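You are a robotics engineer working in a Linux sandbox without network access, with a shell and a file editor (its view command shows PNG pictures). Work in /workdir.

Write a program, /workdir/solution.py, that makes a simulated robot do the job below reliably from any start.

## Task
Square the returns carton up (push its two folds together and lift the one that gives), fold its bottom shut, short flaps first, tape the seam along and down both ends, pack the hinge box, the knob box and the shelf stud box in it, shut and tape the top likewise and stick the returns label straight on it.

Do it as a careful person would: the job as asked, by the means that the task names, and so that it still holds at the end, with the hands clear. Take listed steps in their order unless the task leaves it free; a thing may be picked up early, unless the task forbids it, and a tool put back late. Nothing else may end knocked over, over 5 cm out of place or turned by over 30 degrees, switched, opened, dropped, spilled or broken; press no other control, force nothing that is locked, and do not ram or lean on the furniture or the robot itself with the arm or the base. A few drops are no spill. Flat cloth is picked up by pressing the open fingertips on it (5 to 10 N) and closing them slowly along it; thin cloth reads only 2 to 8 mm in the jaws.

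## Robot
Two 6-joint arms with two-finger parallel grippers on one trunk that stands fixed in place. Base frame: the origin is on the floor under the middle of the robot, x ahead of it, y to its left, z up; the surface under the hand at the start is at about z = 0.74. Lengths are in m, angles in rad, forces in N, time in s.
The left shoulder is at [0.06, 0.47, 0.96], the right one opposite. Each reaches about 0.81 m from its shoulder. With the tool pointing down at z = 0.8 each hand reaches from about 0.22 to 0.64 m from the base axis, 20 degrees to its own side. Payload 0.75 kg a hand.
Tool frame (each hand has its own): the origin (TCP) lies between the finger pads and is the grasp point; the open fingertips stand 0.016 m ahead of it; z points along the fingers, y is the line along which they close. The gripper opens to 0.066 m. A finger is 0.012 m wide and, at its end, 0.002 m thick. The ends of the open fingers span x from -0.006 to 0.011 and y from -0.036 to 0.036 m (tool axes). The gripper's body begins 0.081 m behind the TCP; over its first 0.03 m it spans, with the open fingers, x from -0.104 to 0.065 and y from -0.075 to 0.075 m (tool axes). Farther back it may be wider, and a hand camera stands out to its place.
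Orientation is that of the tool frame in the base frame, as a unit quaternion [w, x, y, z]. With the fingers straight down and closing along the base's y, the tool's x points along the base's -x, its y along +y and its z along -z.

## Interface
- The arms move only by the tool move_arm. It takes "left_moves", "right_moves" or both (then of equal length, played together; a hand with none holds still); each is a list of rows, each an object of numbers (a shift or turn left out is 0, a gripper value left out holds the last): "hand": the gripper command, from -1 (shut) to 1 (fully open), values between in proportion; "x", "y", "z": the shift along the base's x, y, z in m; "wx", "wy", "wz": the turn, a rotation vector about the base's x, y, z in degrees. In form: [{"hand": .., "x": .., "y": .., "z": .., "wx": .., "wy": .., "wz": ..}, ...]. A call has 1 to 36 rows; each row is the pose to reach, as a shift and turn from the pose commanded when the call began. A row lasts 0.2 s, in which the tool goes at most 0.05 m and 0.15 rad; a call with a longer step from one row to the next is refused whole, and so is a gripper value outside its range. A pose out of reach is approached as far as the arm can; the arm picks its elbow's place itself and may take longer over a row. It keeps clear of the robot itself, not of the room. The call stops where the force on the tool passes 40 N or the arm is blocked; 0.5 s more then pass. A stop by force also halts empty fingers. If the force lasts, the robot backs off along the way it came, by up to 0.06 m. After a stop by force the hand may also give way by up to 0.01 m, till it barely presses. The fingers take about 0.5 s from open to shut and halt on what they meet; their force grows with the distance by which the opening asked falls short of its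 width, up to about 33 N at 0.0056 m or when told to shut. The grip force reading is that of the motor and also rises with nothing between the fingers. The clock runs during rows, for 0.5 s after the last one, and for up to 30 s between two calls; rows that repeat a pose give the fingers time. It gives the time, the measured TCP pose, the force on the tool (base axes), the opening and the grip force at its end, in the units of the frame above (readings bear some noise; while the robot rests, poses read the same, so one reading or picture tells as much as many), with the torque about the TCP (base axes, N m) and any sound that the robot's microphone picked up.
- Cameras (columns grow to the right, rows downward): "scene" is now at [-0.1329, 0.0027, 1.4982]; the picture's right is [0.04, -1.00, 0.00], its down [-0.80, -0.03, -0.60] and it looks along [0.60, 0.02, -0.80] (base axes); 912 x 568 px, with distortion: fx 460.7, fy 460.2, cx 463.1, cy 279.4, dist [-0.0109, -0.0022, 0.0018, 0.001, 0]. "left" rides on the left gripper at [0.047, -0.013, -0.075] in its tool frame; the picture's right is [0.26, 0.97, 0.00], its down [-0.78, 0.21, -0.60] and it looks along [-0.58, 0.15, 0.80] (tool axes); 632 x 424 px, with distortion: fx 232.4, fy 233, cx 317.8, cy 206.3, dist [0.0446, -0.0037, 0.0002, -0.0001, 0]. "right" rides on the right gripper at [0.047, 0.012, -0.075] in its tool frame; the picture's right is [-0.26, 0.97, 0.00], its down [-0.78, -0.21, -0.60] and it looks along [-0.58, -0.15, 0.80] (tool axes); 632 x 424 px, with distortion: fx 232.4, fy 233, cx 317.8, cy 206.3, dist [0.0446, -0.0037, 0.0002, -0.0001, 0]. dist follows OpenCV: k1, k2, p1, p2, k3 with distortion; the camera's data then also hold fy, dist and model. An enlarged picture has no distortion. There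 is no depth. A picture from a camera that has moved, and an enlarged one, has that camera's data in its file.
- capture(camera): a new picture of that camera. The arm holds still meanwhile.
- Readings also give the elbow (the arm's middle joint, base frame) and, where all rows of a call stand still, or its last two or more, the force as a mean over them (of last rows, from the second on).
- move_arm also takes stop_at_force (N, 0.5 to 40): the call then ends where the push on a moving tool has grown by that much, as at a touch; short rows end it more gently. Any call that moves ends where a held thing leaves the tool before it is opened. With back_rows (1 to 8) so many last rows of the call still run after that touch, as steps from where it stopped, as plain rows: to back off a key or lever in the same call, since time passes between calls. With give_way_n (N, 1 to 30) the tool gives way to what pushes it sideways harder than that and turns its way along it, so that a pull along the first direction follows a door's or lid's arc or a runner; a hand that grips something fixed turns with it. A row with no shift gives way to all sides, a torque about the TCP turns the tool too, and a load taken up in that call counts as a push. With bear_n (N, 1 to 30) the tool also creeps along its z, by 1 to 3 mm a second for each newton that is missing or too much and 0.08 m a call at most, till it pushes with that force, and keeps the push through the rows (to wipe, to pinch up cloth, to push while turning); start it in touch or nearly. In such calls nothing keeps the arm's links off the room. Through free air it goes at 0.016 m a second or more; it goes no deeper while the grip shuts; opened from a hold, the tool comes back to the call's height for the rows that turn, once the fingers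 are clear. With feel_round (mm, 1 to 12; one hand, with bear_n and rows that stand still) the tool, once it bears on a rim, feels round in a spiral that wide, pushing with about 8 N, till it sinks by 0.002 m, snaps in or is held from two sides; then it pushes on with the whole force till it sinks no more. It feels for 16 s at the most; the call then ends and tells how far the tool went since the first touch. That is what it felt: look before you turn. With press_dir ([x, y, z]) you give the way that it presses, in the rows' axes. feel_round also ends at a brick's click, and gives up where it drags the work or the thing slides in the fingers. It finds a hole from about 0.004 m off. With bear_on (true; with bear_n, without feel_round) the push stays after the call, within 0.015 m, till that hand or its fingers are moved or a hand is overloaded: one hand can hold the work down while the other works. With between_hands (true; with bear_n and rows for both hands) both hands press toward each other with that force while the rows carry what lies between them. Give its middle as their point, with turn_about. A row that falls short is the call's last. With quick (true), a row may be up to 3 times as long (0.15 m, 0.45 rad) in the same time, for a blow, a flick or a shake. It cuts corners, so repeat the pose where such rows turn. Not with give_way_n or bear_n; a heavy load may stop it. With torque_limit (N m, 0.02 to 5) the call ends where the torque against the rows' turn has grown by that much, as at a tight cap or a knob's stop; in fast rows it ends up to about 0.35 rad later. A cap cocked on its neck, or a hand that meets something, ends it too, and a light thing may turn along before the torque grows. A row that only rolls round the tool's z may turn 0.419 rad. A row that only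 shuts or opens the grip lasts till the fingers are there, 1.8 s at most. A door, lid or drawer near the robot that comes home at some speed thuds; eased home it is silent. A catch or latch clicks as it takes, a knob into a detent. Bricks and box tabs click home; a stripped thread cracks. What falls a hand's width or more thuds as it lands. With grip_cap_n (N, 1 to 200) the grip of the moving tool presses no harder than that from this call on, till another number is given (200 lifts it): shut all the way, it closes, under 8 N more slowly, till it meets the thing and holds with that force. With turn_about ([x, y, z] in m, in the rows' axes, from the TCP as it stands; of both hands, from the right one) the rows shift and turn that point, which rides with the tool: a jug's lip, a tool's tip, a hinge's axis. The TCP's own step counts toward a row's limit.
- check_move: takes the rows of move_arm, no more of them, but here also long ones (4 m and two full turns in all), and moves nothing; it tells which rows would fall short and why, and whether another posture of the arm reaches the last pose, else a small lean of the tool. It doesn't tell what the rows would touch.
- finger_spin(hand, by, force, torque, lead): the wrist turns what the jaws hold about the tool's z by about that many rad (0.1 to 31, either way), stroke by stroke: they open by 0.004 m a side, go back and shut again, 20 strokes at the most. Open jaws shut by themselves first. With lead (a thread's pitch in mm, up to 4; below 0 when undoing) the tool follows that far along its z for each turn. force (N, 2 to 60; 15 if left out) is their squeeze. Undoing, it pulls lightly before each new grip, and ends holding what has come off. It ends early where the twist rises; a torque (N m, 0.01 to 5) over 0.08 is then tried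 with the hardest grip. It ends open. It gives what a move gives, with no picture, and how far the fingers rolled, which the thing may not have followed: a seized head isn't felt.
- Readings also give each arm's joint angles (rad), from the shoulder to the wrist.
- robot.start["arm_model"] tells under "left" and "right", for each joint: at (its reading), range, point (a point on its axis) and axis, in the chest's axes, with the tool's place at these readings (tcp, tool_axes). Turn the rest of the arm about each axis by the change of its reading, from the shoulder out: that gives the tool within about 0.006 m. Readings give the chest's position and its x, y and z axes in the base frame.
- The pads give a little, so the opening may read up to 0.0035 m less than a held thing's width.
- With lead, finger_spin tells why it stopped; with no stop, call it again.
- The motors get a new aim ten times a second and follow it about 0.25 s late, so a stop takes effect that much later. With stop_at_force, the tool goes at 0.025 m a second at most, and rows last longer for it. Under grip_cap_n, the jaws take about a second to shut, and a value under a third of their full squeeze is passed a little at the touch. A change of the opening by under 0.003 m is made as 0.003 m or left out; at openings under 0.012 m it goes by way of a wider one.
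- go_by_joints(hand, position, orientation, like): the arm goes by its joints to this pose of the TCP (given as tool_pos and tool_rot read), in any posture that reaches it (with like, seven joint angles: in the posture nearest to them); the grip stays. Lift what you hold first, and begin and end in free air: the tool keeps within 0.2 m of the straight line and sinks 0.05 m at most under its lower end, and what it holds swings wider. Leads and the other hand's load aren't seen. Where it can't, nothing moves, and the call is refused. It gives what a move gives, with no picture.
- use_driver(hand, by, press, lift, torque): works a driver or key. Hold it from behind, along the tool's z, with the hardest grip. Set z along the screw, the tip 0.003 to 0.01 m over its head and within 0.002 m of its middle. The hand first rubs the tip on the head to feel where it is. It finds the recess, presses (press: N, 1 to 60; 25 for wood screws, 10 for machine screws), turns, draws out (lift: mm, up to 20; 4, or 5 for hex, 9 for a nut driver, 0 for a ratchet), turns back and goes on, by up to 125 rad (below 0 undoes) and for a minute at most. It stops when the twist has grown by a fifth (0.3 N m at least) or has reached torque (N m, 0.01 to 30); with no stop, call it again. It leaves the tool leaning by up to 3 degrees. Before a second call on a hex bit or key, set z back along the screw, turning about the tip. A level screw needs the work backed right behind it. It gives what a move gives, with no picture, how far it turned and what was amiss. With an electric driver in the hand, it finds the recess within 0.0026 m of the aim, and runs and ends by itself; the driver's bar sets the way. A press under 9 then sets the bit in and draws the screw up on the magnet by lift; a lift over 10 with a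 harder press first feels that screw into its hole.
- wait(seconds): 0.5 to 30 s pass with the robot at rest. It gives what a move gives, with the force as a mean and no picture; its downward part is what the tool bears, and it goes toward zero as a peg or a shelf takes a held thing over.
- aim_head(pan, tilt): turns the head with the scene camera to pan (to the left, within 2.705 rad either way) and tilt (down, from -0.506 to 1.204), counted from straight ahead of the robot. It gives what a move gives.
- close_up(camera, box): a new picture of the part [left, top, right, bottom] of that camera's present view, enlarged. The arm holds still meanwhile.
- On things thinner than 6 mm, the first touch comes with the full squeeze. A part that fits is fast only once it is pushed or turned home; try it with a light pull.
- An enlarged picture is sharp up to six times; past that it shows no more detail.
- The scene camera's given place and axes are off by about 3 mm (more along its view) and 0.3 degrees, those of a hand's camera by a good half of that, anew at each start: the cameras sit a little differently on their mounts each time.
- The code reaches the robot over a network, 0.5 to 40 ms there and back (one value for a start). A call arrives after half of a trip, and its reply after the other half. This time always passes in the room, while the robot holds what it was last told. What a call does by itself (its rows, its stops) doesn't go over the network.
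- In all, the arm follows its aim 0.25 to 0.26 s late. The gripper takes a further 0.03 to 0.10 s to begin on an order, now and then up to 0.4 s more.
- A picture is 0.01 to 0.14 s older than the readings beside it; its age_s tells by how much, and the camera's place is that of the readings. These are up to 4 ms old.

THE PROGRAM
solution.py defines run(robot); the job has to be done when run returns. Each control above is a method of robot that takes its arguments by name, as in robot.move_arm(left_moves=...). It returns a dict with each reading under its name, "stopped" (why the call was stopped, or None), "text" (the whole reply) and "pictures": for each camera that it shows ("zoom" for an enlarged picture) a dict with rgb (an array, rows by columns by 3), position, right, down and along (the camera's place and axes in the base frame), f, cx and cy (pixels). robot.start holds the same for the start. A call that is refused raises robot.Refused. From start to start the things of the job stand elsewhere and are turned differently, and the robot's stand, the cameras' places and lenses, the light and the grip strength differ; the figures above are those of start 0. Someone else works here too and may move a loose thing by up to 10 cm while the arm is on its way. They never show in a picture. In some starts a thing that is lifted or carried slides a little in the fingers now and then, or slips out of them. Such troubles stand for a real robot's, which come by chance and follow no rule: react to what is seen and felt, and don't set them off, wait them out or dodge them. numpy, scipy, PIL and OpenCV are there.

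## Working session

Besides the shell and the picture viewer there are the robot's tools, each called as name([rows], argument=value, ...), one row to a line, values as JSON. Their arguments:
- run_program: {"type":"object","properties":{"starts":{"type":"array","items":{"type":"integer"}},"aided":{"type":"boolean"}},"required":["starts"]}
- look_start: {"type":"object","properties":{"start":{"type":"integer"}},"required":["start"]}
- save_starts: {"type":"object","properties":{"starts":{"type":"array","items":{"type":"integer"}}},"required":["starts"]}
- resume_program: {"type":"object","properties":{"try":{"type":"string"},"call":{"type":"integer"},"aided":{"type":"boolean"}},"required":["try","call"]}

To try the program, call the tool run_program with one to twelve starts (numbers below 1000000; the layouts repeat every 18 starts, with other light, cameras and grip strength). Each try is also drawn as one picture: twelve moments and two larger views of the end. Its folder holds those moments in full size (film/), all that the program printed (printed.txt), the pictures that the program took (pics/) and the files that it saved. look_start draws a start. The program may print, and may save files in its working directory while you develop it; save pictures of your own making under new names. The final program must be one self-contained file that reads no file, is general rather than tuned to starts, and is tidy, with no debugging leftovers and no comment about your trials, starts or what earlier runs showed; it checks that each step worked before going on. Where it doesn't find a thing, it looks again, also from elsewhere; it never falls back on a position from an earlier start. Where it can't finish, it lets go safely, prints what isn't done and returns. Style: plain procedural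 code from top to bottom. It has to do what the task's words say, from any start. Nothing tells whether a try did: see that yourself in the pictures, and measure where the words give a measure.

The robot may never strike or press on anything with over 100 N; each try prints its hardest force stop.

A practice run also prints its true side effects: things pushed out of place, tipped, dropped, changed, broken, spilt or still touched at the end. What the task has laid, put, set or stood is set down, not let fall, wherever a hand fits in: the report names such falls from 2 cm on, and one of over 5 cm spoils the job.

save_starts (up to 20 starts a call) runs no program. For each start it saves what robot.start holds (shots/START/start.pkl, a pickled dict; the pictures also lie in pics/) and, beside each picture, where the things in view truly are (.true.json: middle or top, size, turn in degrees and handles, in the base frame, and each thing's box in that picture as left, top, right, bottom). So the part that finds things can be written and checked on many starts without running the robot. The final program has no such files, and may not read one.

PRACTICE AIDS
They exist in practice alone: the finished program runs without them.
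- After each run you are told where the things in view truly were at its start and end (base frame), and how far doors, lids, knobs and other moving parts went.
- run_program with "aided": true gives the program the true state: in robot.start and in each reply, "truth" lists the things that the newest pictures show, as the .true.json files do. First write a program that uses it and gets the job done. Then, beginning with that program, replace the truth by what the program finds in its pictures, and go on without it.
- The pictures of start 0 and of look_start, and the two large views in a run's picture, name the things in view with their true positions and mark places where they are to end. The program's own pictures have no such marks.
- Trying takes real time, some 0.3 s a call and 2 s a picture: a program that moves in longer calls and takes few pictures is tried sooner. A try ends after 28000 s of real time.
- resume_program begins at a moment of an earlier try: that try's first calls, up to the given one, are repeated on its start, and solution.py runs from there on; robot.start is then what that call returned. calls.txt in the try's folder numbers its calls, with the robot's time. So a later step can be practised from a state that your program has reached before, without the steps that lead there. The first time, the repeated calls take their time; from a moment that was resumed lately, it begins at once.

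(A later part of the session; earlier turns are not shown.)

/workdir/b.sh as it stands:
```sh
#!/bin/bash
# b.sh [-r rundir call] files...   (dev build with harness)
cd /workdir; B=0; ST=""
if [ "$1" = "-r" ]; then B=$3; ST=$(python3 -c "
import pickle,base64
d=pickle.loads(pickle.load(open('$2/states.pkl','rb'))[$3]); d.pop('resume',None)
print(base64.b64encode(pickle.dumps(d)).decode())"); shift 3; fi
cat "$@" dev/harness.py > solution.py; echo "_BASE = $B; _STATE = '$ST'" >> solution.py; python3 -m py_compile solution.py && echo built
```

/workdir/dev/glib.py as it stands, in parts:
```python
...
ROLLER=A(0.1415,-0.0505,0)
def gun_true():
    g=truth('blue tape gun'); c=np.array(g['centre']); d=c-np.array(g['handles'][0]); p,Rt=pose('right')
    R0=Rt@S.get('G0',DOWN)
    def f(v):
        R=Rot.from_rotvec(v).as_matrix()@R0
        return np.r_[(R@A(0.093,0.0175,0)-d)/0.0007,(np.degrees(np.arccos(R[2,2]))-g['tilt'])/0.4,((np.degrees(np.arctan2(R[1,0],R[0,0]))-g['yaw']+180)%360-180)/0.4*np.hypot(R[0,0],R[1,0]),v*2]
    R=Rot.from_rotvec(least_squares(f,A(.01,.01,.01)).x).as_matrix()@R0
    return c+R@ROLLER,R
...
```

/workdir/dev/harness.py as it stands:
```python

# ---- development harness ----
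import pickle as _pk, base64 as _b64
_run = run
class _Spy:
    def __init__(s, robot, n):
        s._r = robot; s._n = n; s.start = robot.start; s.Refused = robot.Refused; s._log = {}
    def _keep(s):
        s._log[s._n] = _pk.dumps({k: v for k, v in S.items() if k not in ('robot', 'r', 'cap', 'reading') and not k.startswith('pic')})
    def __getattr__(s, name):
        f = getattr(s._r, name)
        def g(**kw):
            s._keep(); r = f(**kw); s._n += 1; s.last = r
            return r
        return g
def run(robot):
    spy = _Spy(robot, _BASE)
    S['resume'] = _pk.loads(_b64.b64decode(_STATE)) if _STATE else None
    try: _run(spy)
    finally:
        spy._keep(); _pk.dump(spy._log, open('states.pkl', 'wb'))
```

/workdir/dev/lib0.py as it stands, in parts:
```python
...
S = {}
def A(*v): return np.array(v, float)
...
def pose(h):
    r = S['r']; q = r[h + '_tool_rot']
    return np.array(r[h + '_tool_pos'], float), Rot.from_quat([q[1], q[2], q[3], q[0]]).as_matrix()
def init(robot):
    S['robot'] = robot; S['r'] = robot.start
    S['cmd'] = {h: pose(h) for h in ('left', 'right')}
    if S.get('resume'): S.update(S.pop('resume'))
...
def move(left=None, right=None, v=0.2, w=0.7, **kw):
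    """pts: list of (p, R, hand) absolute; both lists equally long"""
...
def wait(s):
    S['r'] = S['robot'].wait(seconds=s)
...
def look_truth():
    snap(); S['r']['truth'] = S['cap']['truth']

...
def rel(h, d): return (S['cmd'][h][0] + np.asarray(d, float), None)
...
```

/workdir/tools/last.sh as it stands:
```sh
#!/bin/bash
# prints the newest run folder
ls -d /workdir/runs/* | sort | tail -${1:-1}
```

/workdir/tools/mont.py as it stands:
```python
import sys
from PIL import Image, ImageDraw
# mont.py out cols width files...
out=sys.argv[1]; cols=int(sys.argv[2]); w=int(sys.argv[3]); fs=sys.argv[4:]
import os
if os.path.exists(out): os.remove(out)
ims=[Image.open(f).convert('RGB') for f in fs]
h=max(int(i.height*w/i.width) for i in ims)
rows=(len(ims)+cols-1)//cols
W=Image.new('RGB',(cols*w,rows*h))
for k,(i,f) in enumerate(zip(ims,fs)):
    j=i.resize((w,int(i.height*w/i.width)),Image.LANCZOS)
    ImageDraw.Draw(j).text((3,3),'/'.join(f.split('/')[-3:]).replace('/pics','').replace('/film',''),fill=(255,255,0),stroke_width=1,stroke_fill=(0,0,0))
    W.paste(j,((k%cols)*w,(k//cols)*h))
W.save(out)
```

resume_program(try="runs/039_start0", call=189, aided=true)

```text
start 0: the program crashed; ended at 321 s after 7 calls; force stops 0; side effects: rt carton front bottom is still touched; rt carton back bottom is still touched; picture: runs/040_start0/film.png
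truly, at the start (base frame, m): returns carton middle [0.375, -0.132, 0.742], turned -90.0 degrees; hinge box middle [0.338, 0.208, 0.759], turned -56.0 degrees; returns carton inside top [0.331, -0.133, 0.818], turned -90.0 degrees; knob box middle [0.325, 0.058, 0.759], turned 24.0 degrees; shelf stud box middle [0.531, 0.038, 0.754], turned 117.0 degrees; returns label middle [0.523, 0.204, 0.815], turned -117.0 degrees; returns carton left wall middle [0.375, -0.097, 0.748], turned to 2.0 degrees (shut 90.0, open 0.0); returns carton left bottom flap middle [0.29, -0.098, 0.748], turned to 0.0 degrees (shut 90.0, open 0.0); returns carton front bottom flap middle [0.287, -0.133, 0.742], turned to 0.0 degrees (shut 90.0, open 0.0); label feeder middle [0.546, 0.193, 0.777], turned -117.0 degrees; returns carton left top flap middle [0.46, -0.097, 0.748], turned to 0.0 degrees (shut 90.0, open 0.0); returns carton front top flap middle [0.464, -0.132, 0.742], turned to 0.0 degrees (shut 90.0, open 0.0); returns carton back wall middle [0.376, -0.282, 0.751], turned to 178.0 degrees (shut 90.0, open 0.0); returns carton back bottom flap middle [0.288, -0.283, 0.751], turned to 0.0 degrees (shut 90.0, open 0.0); returns carton back top flap middle [0.465, -0.282, 0.751], turned to 0.0 degrees (shut 90.0, open 0.0)
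truly, at the end (base frame, m): returns carton middle [0.386, -0.185, 0.866], turned 4.0 degrees; hinge box middle [0.301, 0.423, 0.759], turned 0.0 degrees; returns carton inside top [0.38, -0.109, 0.911], turned 4.0 degrees; knob box middle [0.292, 0.335, 0.759], turned 0.0 degrees; shelf stud box middle [0.531, 0.038, 0.754], turned 117.0 degrees; returns label middle [0.523, 0.204, 0.815], turned -117.0 degrees; returns carton left bottom flap middle [0.31, -0.116, 0.913], turned to 89.8 degrees (shut 90.0, open 0.0); returns carton front bottom flap middle [0.383, -0.148, 0.923], turned to 80.4 degrees (shut 90.0, open 0.0); returns carton back bottom flap middle [0.383, -0.069, 0.924], turned to 79.9 degrees (shut 90.0, open 0.0); returns carton left wall middle [0.272, -0.117, 0.866], turned to 87.4 degrees (shut 90.0, open 0.0); returns carton right bottom flap middle [0.457, -0.101, 0.913], turned to 89.4 degrees (shut 90.0, open 0.0); returns carton back wall middle [0.381, -0.032, 0.866], turned to 92.6 degrees (shut 90.0, open 0.0); returns carton right wall middle [0.495, -0.1, 0.866], turned to 87.4 degrees (shut 90.0, open 0.0); returns carton left top flap middle [0.272, -0.117, 0.781], turned to 0.4 degrees (shut 90.0, open 0.0); returns carton back top flap middle [0.381, -0.032, 0.778], turned to 0.7 degrees (shut 90.0, open 0.0); returns carton right top flap middle [0.495, -0.1, 0.781], turned to 0.0 degrees (shut 90.0, open 0.0)
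truly, parts that move: returns carton left wall turns from 90 (shut) to 0 (open) degrees: 2 at the start, 2 to 87.6 on the way, 87.4 at the end; returns carton left bottom flap turns from 90 (shut) to 0 (open) degrees: 0 at the start, 0 to 90 on the way, 89.8 at the end; returns carton front bottom flap turns from 90 (shut) to 0 (open) degrees: 0 at the start, 0 to 90.3 on the way, 80.4 at the end; returns carton left top flap turns from 90 (shut) to 0 (open) degrees: 0 at the start, 0 to 0.4 on the way, 0.4 at the end; returns carton front top flap turns from 90 (shut) to 0 (open) degrees: 0 at the start, 0 to 6.7 on the way, 6.3 at the end; returns carton back wall turns from 90 (shut) to 0 (open) degrees: 178 at the start, 92.4 to 178 on the way, 92.6 at the end; returns carton back bottom flap turns from 90 (shut) to 0 (open) degrees: 0 at the start, 0 to 89.2 on the way, 79.9 at the end; returns carton back top flap turns from 90 (shut) to 0 (open) degrees: 0 at the start, -2.4 to 0.7 on the way, 0.7 at the end
STOPPED stopped in row 4 (right hand): the held thing left the tool; the commanded pose is now the measured one
 #193 O[ 0.384 -0.108  0.866] u4 t[-0. -0. -1.] th87.4 bb=75 fb=76 ft=6 lb=90 rb=89  FL [-2  5  5] FR [1 0 0] 
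 #194 O[ 0.384 -0.108  0.866] u4 t[-0. -0. -1.] th87.4 bb=80 fb=80 ft=6 lb=90 rb=89  FL [ 0 -1  6] FR [1 1 1] 
Traceback (most recent call last):
  File "solution.py", line 292, in run
    try: _run(spy)
         ~~~~^^^^^
  File "solution.py", line 266, in run
    move(right=[gun(far+A(0.035,-0.1,-0.045),88,u),gun(far+A(0.03,0,-0.045),90,u)]); look_truth(); learn_grip(); rp('pre')
                                                                                                   ~~~~~~~~~~^^
  File "solution.py", line 235, in learn_grip
    P,R=gun_true(); p,Rt=pose('right'); S['grip']=(Rt.T@(P-p),Rt.T@R)
        ~~~~~~~~^^
  File "solution.py", line 227, in gun_true
    g=truth('blue tape gun'); c=np.array(g['centre']); d=c-np.array(g['handles'][0]); p,Rt=pose('right')
                                         ~^^^^^^^^^^
TypeError: 'NoneType' object is not subscriptable
```

```bash
cd /workdir; d=$(tools/last.sh); python3 tools/mont.py m.png 2 632 $(ls $d/pics/*.png | tail -2)
```

```text
(no output)
```

View /workdir/m.png

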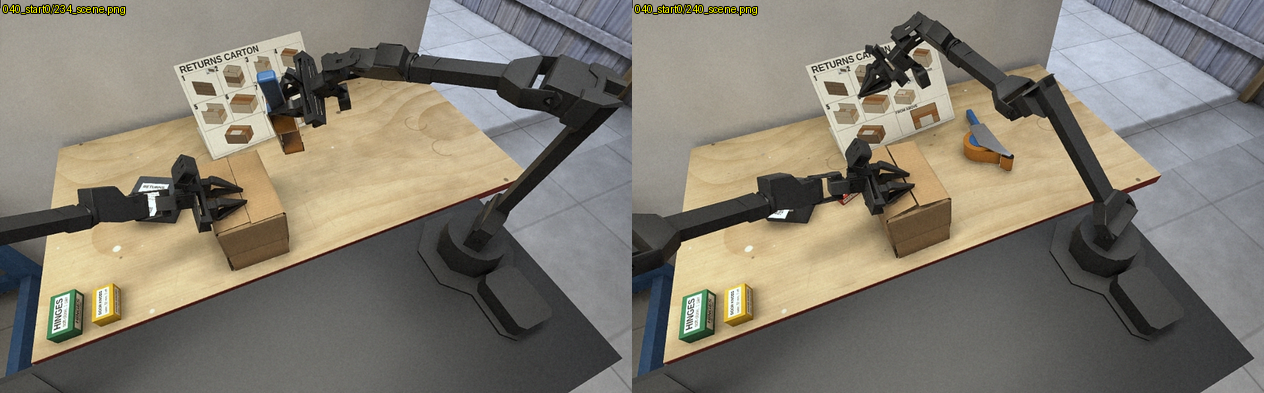

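```bash
cd /workdir; ls runs/039_start0/pics runs/039_start0/film; tail -14 runs/039_start0/calls.txt | cut -c1-200; python3 - <<'E'
import cv2,glob
a=cv2.imread(sorted(glob.glob('/workdir/runs/039_start0/pics/*right.png'))[-1])
b=cv2.imread('/workdir/runs/040_start0/pics/234_scene.png')[60:260,330:570]
b=cv2.resize(b,None,fx=424/200,fy=424/200,interpolation=cv2.INTER_CUBIC)
import numpy as np
cv2.imwrite('/workdir/m.png',np.hstack([a,b]))
E
```

```text
runs/039_start0/film:
00_292s.png
01_292s.png
02_292s.png
03_292s.png
04_292s.png
05_295s.png
06_295s.png
07_313s.png
08_313s.png
09_313s.png
10_313s.png
11_313s.png

runs/039_start0/pics:
217_scene.json
217_scene.png
220_scene.json
220_scene.png
229_right.json
229_right.png
176 293.4 s aim_head
177 295.1 s move_arm
178 295.2 s capture
179 297.3 s move_arm
180 298.1 s move_arm
181 298.8 s move_arm
182 299.5 s move_arm
183 301.1 s move_arm
184 302.6 s move_arm
185 307.4 s move_arm
186 309.5 s move_arm
187 309.5 s capture
188 310.3 s move_arm
189 312.6 s move_arm
```

View /workdir/m.png

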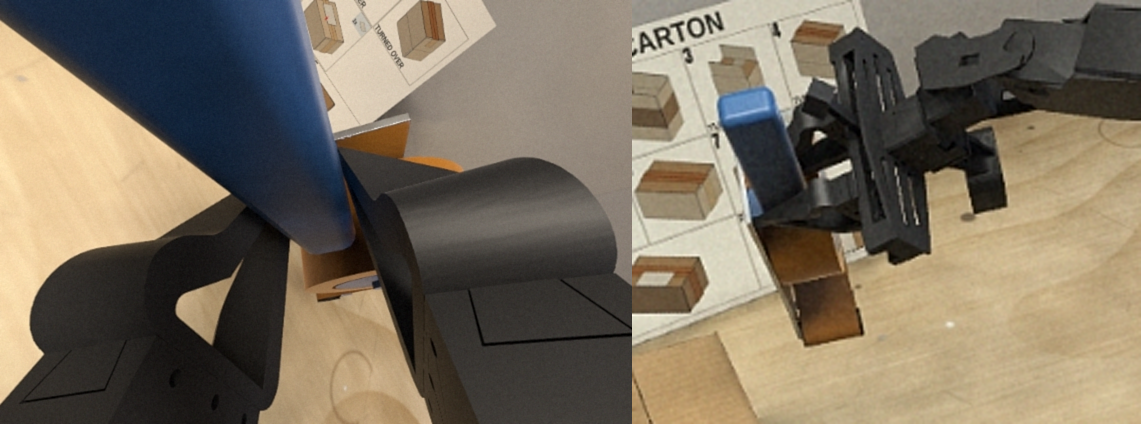

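```bash
cd /workdir; cat > dev/e27.py <<'E'
def inhand(tag=''):
    P,R=gun_true(); p,Rt=pose('right'); c=P-R@ROLLER
    print(tag,'t %.1f'%S['r']['t'],'TCP in gun',np.round(R.T@(p-c),4),'slip',np.round(np.degrees(Rot.from_matrix(Rt.T@R@S['G0'].T).as_rotvec()),1),S['r']['right_opening'],S['r']['right_grip_force'])
def run(robot):
    init(robot); look_truth(); inhand()
    wait(2); inhand()
    for i in range(5):
        r=move(right=rel('right',A(0.03,-0.14,0.03)/5))
        if r['stopped']: break
        inhand()
E
./b.sh -r runs/039_start0 189 dev/lib0.py dev/clib.py dev/glib.py dev/e27.py
```

```text
built
```

resume_program(try="runs/039_start0", call=189, aided=true)

```text
start 0: the program ran to its end; ended at 319 s after 7 calls; force stops 0; side effects: rt carton back bottom is still touched; rt carton front bottom is still touched; rt gun is still touched; picture: runs/041_start0/film.png
truly, at the start (base frame, m): returns carton middle [0.375, -0.132, 0.742], turned -90.0 degrees; hinge box middle [0.338, 0.208, 0.759], turned -56.0 degrees; returns carton inside top [0.331, -0.133, 0.818], turned -90.0 degrees; knob box middle [0.325, 0.058, 0.759], turned 24.0 degrees; shelf stud box middle [0.531, 0.038, 0.754], turned 117.0 degrees; returns label middle [0.523, 0.204, 0.815], turned -117.0 degrees; returns carton left wall middle [0.375, -0.097, 0.748], turned to 2.0 degrees (shut 90.0, open 0.0); returns carton left bottom flap middle [0.29, -0.098, 0.748], turned to 0.0 degrees (shut 90.0, open 0.0); returns carton front bottom flap middle [0.287, -0.133, 0.742], turned to 0.0 degrees (shut 90.0, open 0.0); label feeder middle [0.546, 0.193, 0.777], turned -117.0 degrees; returns carton left top flap middle [0.46, -0.097, 0.748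], turned to 0.0 degrees (shut 90.0, open 0.0); returns carton front top flap middle [0.464, -0.132, 0.742], turned to 0.0 degrees (shut 90.0, open 0.0); returns carton back wall middle [0.376, -0.282, 0.751], turned to 178.0 degrees (shut 90.0, open 0.0); returns carton back bottom flap middle [0.288, -0.283, 0.751], turned to 0.0 degrees (shut 90.0, open 0.0); returns carton back top flap middle [0.465, -0.282, 0.751], turned to 0.0 degrees (shut 90.0, open 0.0)
truly, at the end (base frame, m): returns carton middle [0.377, -0.107, 0.866], turned 2.0 degrees; hinge box middle [0.301, 0.423, 0.759], turned 0.0 degrees; returns carton inside top [0.375, -0.031, 0.911], turned 2.0 degrees; knob box middle [0.292, 0.335, 0.759], turned 0.0 degrees; returns label middle [0.523, 0.204, 0.815], turned -117.0 degrees; returns carton left bottom flap middle [0.304, -0.034, 0.913], turned to 90.0 degrees (shut 90.0, open 0.0); returns carton back bottom flap middle [0.38, 0.008, 0.918], turned to 89.2 degrees (shut 90.0, open 0.0); returns carton front bottom flap middle [0.376, -0.069, 0.917], turned to 90.3 degrees (shut 90.0, open 0.0); blue tape gun middle [0.482, -0.312, 1.085], turned -33.0 degrees; returns carton left wall middle [0.266, -0.033, 0.866], turned to 87.6 degrees (shut 90.0, open 0.0); returns carton back wall middle [0.379, 0.046, 0.866], turned to 92.4 degrees (shut 90.0, open 0.0); returns carton right bottom flap middle [0.452, -0.027, 0.913], turned to 90.0 degrees (shut 90.0, open 0.0); returns carton left top flap middle [0.267, -0.033, 0.781], turned to 0.4 degrees (shut 90.0, open 0.0); returns carton back top flap middle [0.379, 0.048, 0.778], turned to -2.4 degrees (shut 90.0, open 0.0); returns carton front top flap middle [0.377, -0.103, 0.778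], turned to 6.5 degrees (shut 90.0, open 0.0); label feeder middle [0.546, 0.193, 0.777], turned -117.0 degrees
truly, parts that move: returns carton left wall turns from 90 (shut) to 0 (open) degrees: 2 at the start, 2 to 87.6 on the way, 87.6 at the end; returns carton left bottom flap turns from 90 (shut) to 0 (open) degrees: 0 at the start, 0 to 90 on the way, 90 at the end; returns carton front bottom flap turns from 90 (shut) to 0 (open) degrees: 0 at the start, 0 to 90.3 on the way, 90.3 at the end; returns carton left top flap turns from 90 (shut) to 0 (open) degrees: 0 at the start, 0 to 0.4 on the way, 0.4 at the end; returns carton front top flap turns from 90 (shut) to 0 (open) degrees: 0 at the start, 0 to 6.5 on the way, 6.5 at the end; returns carton back wall turns from 90 (shut) to 0 (open) degrees: 178 at the start, 92.4 to 178 on the way, 92.4 at the end; returns carton back bottom flap turns from 90 (shut) to 0 (open) degrees: 0 at the start, 0 to 89.2 on the way, 89.2 at the end; returns carton back top flap turns from 90 (shut) to 0 (open) degrees: 0 at the start, -2.4 to 0 on the way, -2.4 at the end
 t 312.6 TCP in gun [-0.038  -0.0142 -0.0016] slip [ 2.2 -5.3 -0.5] 0.0218 33.0
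 t 315.2 TCP in gun [-0.0378 -0.0141 -0.0017] slip [ 1.9 -5.4 -0.5] 0.0218 33.0
 t 315.9 TCP in gun [-0.0381 -0.0139 -0.002 ] slip [ 1.5 -5.6 -0. ] 0.0218 33.2
 t 316.7 TCP in gun [-0.0379 -0.0137 -0.0014] slip [ 2.3 -5.5 -0.4] 0.0218 33.2
 t 317.4 TCP in gun [-0.0388 -0.0141 -0.0014] slip [ 2.4 -5.3 -0.5] 0.0218 33.5
 t 318.1 TCP in gun [-0.0379 -0.0135 -0.0014] slip [ 3.6 -5.7 -1. ] 0.0218 33.1
 t 318.9 TCP in gun [-0.0392 -0.0137 -0.0008] slip [ 2.3 -5.6 -0.3] 0.0218 32.9
```

```bash
cd /workdir && cat dev/lib0.py
```

```text
import json, time
import numpy as np, cv2
from scipy.spatial.transform import Rotation as Rot, Slerp
np.set_printoptions(precision=4, suppress=True, linewidth=160)
S = {}
def A(*v): return np.array(v, float)
def unit(v): return np.asarray(v, float) / np.linalg.norm(v)
def rot(axis, deg): return Rot.from_rotvec(unit(axis) * np.radians(deg)).as_matrix()
X, Y, Z = np.eye(3)
DOWN = np.diag([-1., 1, -1])
def frame(z, y):
    z = unit(z); y = unit(np.asarray(y, float) - z * np.dot(y, z))
    return np.column_stack([np.cross(y, z), y, z])
def framex(z, x):
    z = unit(z); x = unit(np.asarray(x, float) - z * np.dot(x, z))
    return np.column_stack([x, np.cross(z, x), z])
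def pose(h):
    r = S['r']; q = r[h + '_tool_rot']
    return np.array(r[h + '_tool_pos'], float), Rot.from_quat([q[1], q[2], q[3], q[0]]).as_matrix()
def init(robot):
    S['robot'] = robot; S['r'] = robot.start
    S['cmd'] = {h: pose(h) for h in ('left', 'right')}
    if S.get('resume'): S.update(S.pop('resume'))
def callno(): return S['robot']._n
def ori(d, lean):
    a = np.radians(lean); return framex(d * np.sin(a) - Z * np.cos(a), -d * np.cos(a) - Z * np.sin(a))
def angle(Ra, Rb): return np.linalg.norm(Rot.from_matrix(Ra @ Rb.T).as_rotvec())
def path(h, pts):
    return pts
def move(left=None, right=None, v=0.2, w=0.7, **kw):
    """pts: list of (p, R, hand) absolute; both lists equally long"""
    plan = {h: p for h, p in (('left', left), ('right', right)) if p is not None}
    plan = {h: (p if isinstance(p, list) else [p]) for h, p in plan.items()}
    rows = {h: [] for h in plan}
    cur = {h: S['cmd'][h] for h in plan}
    for i in range(max(len(p) for p in plan.values())):
        n = 1; tg = {}
        for h, pts in plan.items():
            t = tuple(pts[min(i, len(pts) - 1)]) + (None, None)
            p = cur[h][0] if t[0] is None else np.asarray(t[0], float); R = cur[h][1] if t[1] is None else t[1]
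            tg[h] = (p, R, t[2])
            n = max(n, int(np.ceil(np.linalg.norm(p - cur[h][0]) / (0.2 * v) - 1e-6)), int(np.ceil(angle(R, cur[h][1]) / (0.2 * w) - 1e-6)))
        for h in plan:
            p, R, g = tg[h]; rv = Rot.from_matrix(R @ cur[h][1].T).as_rotvec()
            for k in range(1, n + 1):
                rows[h].append((cur[h][0] + (p - cur[h][0]) * k / n, Rot.from_rotvec(rv * k / n).as_matrix() @ cur[h][1], g))
            cur[h] = (p, R)
    N = len(next(iter(rows.values())))
    for h in plan:
        m, i, q = margin(h, rows[h], np.array(S['r'][h + '_joint angles']))
        if m < 0: raise RuntimeError('LIMIT %s row %d/%d p %s q %s m %.3f' % (h, i, N, np.round(rows[h][i][0], 3), np.round(q, 2), m))
    for a in range(0, N, 36):
        args = {}
        for h in plan:
            p0, R0 = S['cmd'][h]; out = []
            for p, R, g in rows[h][a:a + 36]:
                d = p - p0; rv = np.degrees(Rot.from_matrix(R @ R0.T).as_rotvec())
                row = dict(x=d[0], y=d[1], z=d[2], wx=rv[0], wy=rv[1], wz=rv[2])
                if g is not None: row['hand'] = g
                out.append({k: float(x) for k, x in row.items()})
            args[h + '_moves'] = out
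        r = S['r'] = S['robot'].move_arm(**args, **kw)
        for h in plan:
            S['cmd'][h] = rows[h][a:a + 36][-1][:2]
        if 'short' in r['text'] or 'reach' in r['text']: print('TEXT', [l for l in r['text'].split('\n') if 'short' in l or 'reach' in l])
        if r['stopped']:
            print('STOPPED', r['stopped'])
            sync()
            break
    return r
def show(tag=''):
    r = S['r']
    for h in ('left', 'right'):
        p, R = pose(h)
        print(tag, 't=%.1f' % r['t'], h[0], p, 'err', np.round((p - S['cmd'][h][0]) * 1000, 1), '%.1fdeg' % np.degrees(angle(R, S['cmd'][h][1])), 'F', r[h + '_contact_force'], 'op', r[h + '_opening'], r[h + '_grip_force'], 'q', r[h + '_joint angles'])
def truth(name=None):
    d = {t['name']: t for t in S['r'].get('truth', [])}
    return d if name is None else d.get(name)
def snap(cam='scene'):
    r = S['robot'].capture(camera=cam); S['cap'] = r; S['pic_' + cam] = r['pictures'][cam]
    return r['pictures'][cam]
def project(pic, P):
    d = np.asarray(P, float) - pic['position']
    z = d @ pic['along']
    return np.stack([pic['cx'] + pic['f'] * (d @ pic['right']) / z, pic['cy'] + pic['f'] * (d @ pic['down']) / z], -1)
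def zoom(P, size, cam='scene', pic=None):
    pic = pic or S.get('pic_' + cam) or S['robot'].start['pictures'].get(cam) or snap(cam)
    pic = {k: (np.array(v) if k in ('position', 'right', 'down', 'along') else v) for k, v in pic.items()}
    u, v = project(pic, P); s = pic['f'] * size / ((np.asarray(P) - pic['position']) @ pic['along']) / 2
    H, W = pic['rgb'].shape[:2]
    box = [max(0, u - 1.6 * s), max(0, v - s), min(W, u + 1.6 * s), min(H, v + s)]
    r = S['robot'].close_up(camera=cam, box=[int(b) for b in box]); S['cap'] = r
    return r['pictures']['zoom']
CAMP = {'left': A(0.047, -0.013, -0.075), 'right': A(0.047, 0.012, -0.075)}
def ct(tag=''):
    d = truth(); c = d.get('returns carton')
    s = '%s #%d ' % (tag, callno())
    if c: s += 'C %s yaw %s tilt %s | ' % (c['centre'], c['yaw'], c['tilt'])
    for n, t in sorted(d.items()):
        if 'flap' in n and abs(t['now']) > 1.5: s += '%s=%.0f ' % (''.join(w[0] for w in n.split()[2:4]), t['now'])
    s += 'th=%s ' % th()
    g = d.get('blue tape gun') if S.get('showgun') else None
    if g: s += '| G %s %s %s' % (g['centre'], g['yaw'], g['tilt'])
    print(s)
def brief(tag=''):
    r = S['r']; s = tag
    for h in ('left', 'right'):
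        p, R = pose(h)
        s += ' %s %s e%s F%s o%.4f' % (h[0], np.round(p, 3), np.round((p - S['cmd'][h][0]) * 1000).astype(int), r[h + '_contact_force'], r[h + '_opening'])
    print(s, r.get('sound', ''))
def tip(P, R, g=None, off=A(0, 0, 0.016)):
    return (np.asarray(P, float) - R @ off, R, g)
def wait(s):
    S['r'] = S['robot'].wait(seconds=s)
def touch(hands, d=-Z, step=0.004, most=0.06, lag=0.005):
    """step along d until the hand stops following; returns measured TCP at touch"""
    live = list(hands); acc = {h: 0 for h in hands}
    for i in range(int(most / step)):
        p0 = {h: pose(h)[0] for h in live}
        move(**{h: (S['cmd'][h][0] + d * step, None) for h in live})
        for h in list(live):
            went = (pose(h)[0] - p0[h]) @ d
            acc[h] = acc[h] + step - went if went < 0.5 * step else 0
            if acc[h] > lag: live.remove(h)
        if not live: break
    return not live
def sync(*hands):
    for h in hands or ('left', 'right'): S['cmd'][h] = pose(h)
def th():
    d = truth()
    for n, f in (('left wall', lambda a: a), ('right wall', lambda a: a), ('back wall', lambda a: 180 - a)):
        if 'returns carton ' + n in d: return f(d['returns carton ' + n]['now'])
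def look_truth():
    snap(); S['r']['truth'] = S['cap']['truth']

def reach(left=None, right=None, tol=0.0015, n=3, **kw):
    plan = {h: p for h, p in (('left', left), ('right', right)) if p is not None}
    move(left, right, **kw)
    goal = {h: (p[-1] if isinstance(p, list) else p) for h, p in plan.items()}
    for i in range(n):
        fix = {}
        for h, g in goal.items():
            p, R = pose(h); c, Rc = S['cmd'][h]
            Rg = Rc if g[1] is None else g[1]
            if np.linalg.norm(g[0] - p) > tol or angle(Rg, R) > 0.02:
                fix[h] = (c + np.clip(g[0] - p, -0.02, 0.02), Rg @ R.T @ Rc if g[1] is not None else None)
        if not fix: break
        move(**fix)
def rel(h, d): return (S['cmd'][h][0] + np.asarray(d, float), None)
SIDE = {'left': -1, 'right': 1}
def shoulder(h): return A(0.06, -0.47 * SIDE[h], 0.96)
def _rz(a): return np.array([[np.cos(a), -np.sin(a), 0], [np.sin(a), np.cos(a), 0], [0, 0, 1]])
def _ry(a): return np.array([[np.cos(a), 0, np.sin(a)], [0, 1, 0], [-np.sin(a), 0, np.cos(a)]])
def ik(h, p, R, near=None):
    """joint angles and wrist distance"""
    s = SIDE[h]; w = np.asarray(p) - 0.2 * R[:, 2] - shoulder(h); d = np.linalg.norm(w); dd = min(d, 0.6055)
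    az = np.arctan2(w[1], w[0]); down = np.arctan2(np.hypot(w[0], w[1]), w[2])
    up = down - np.arccos((0.3059 ** 2 + dd * dd - 0.09) / (2 * 0.3059 * dd))
    fore = down + np.arccos((0.09 + dd * dd - 0.3059 ** 2) / (2 * 0.3 * dd))
    M = (_rz(az) @ _ry(fore)).T @ R
    b = np.arccos(np.clip(M[2, 2], -1, 1)); a = np.arctan2(M[1, 2], M[0, 2]); c = np.arctan2(M[2, 1], -M[2, 0])
    wrap = lambda x: (x + np.pi) % (2 * np.pi) - np.pi
    sols = [A(s * az, up - 0.1974, 0, fore - up + 0.1974, s * a, b, s * c), A(s * az, up - 0.1974, 0, fore - up + 0.1974, s * wrap(a + np.pi), -b, s * wrap(c + np.pi))]
    if near is not None:
        for q in sols: q[[4, 6]] = near[[4, 6]] + wrap(q[[4, 6]] - near[[4, 6]])
    q = sols[0] if near is None else min(sols, key=lambda q: np.abs(q - near).sum())
    return q, d
QLO = A(-3.05, -1.815, -1, 0.035, -3.054, -1.83, -3.054); QHI = A(3.05, 1.222, 1, 3.107, 3.054, 2.2, 3.054)
def margin(h, poses, q):
    worst = (9, 0, q)
    for i, t in enumerate(poses):
        q, d = ik(h, t[0], t[1], q)
        m = min(np.min(q - QLO), np.min(QHI - q), (0.604 - d) * 10)
        if m < worst[0]: worst = (m, i, q)
    return worst
```

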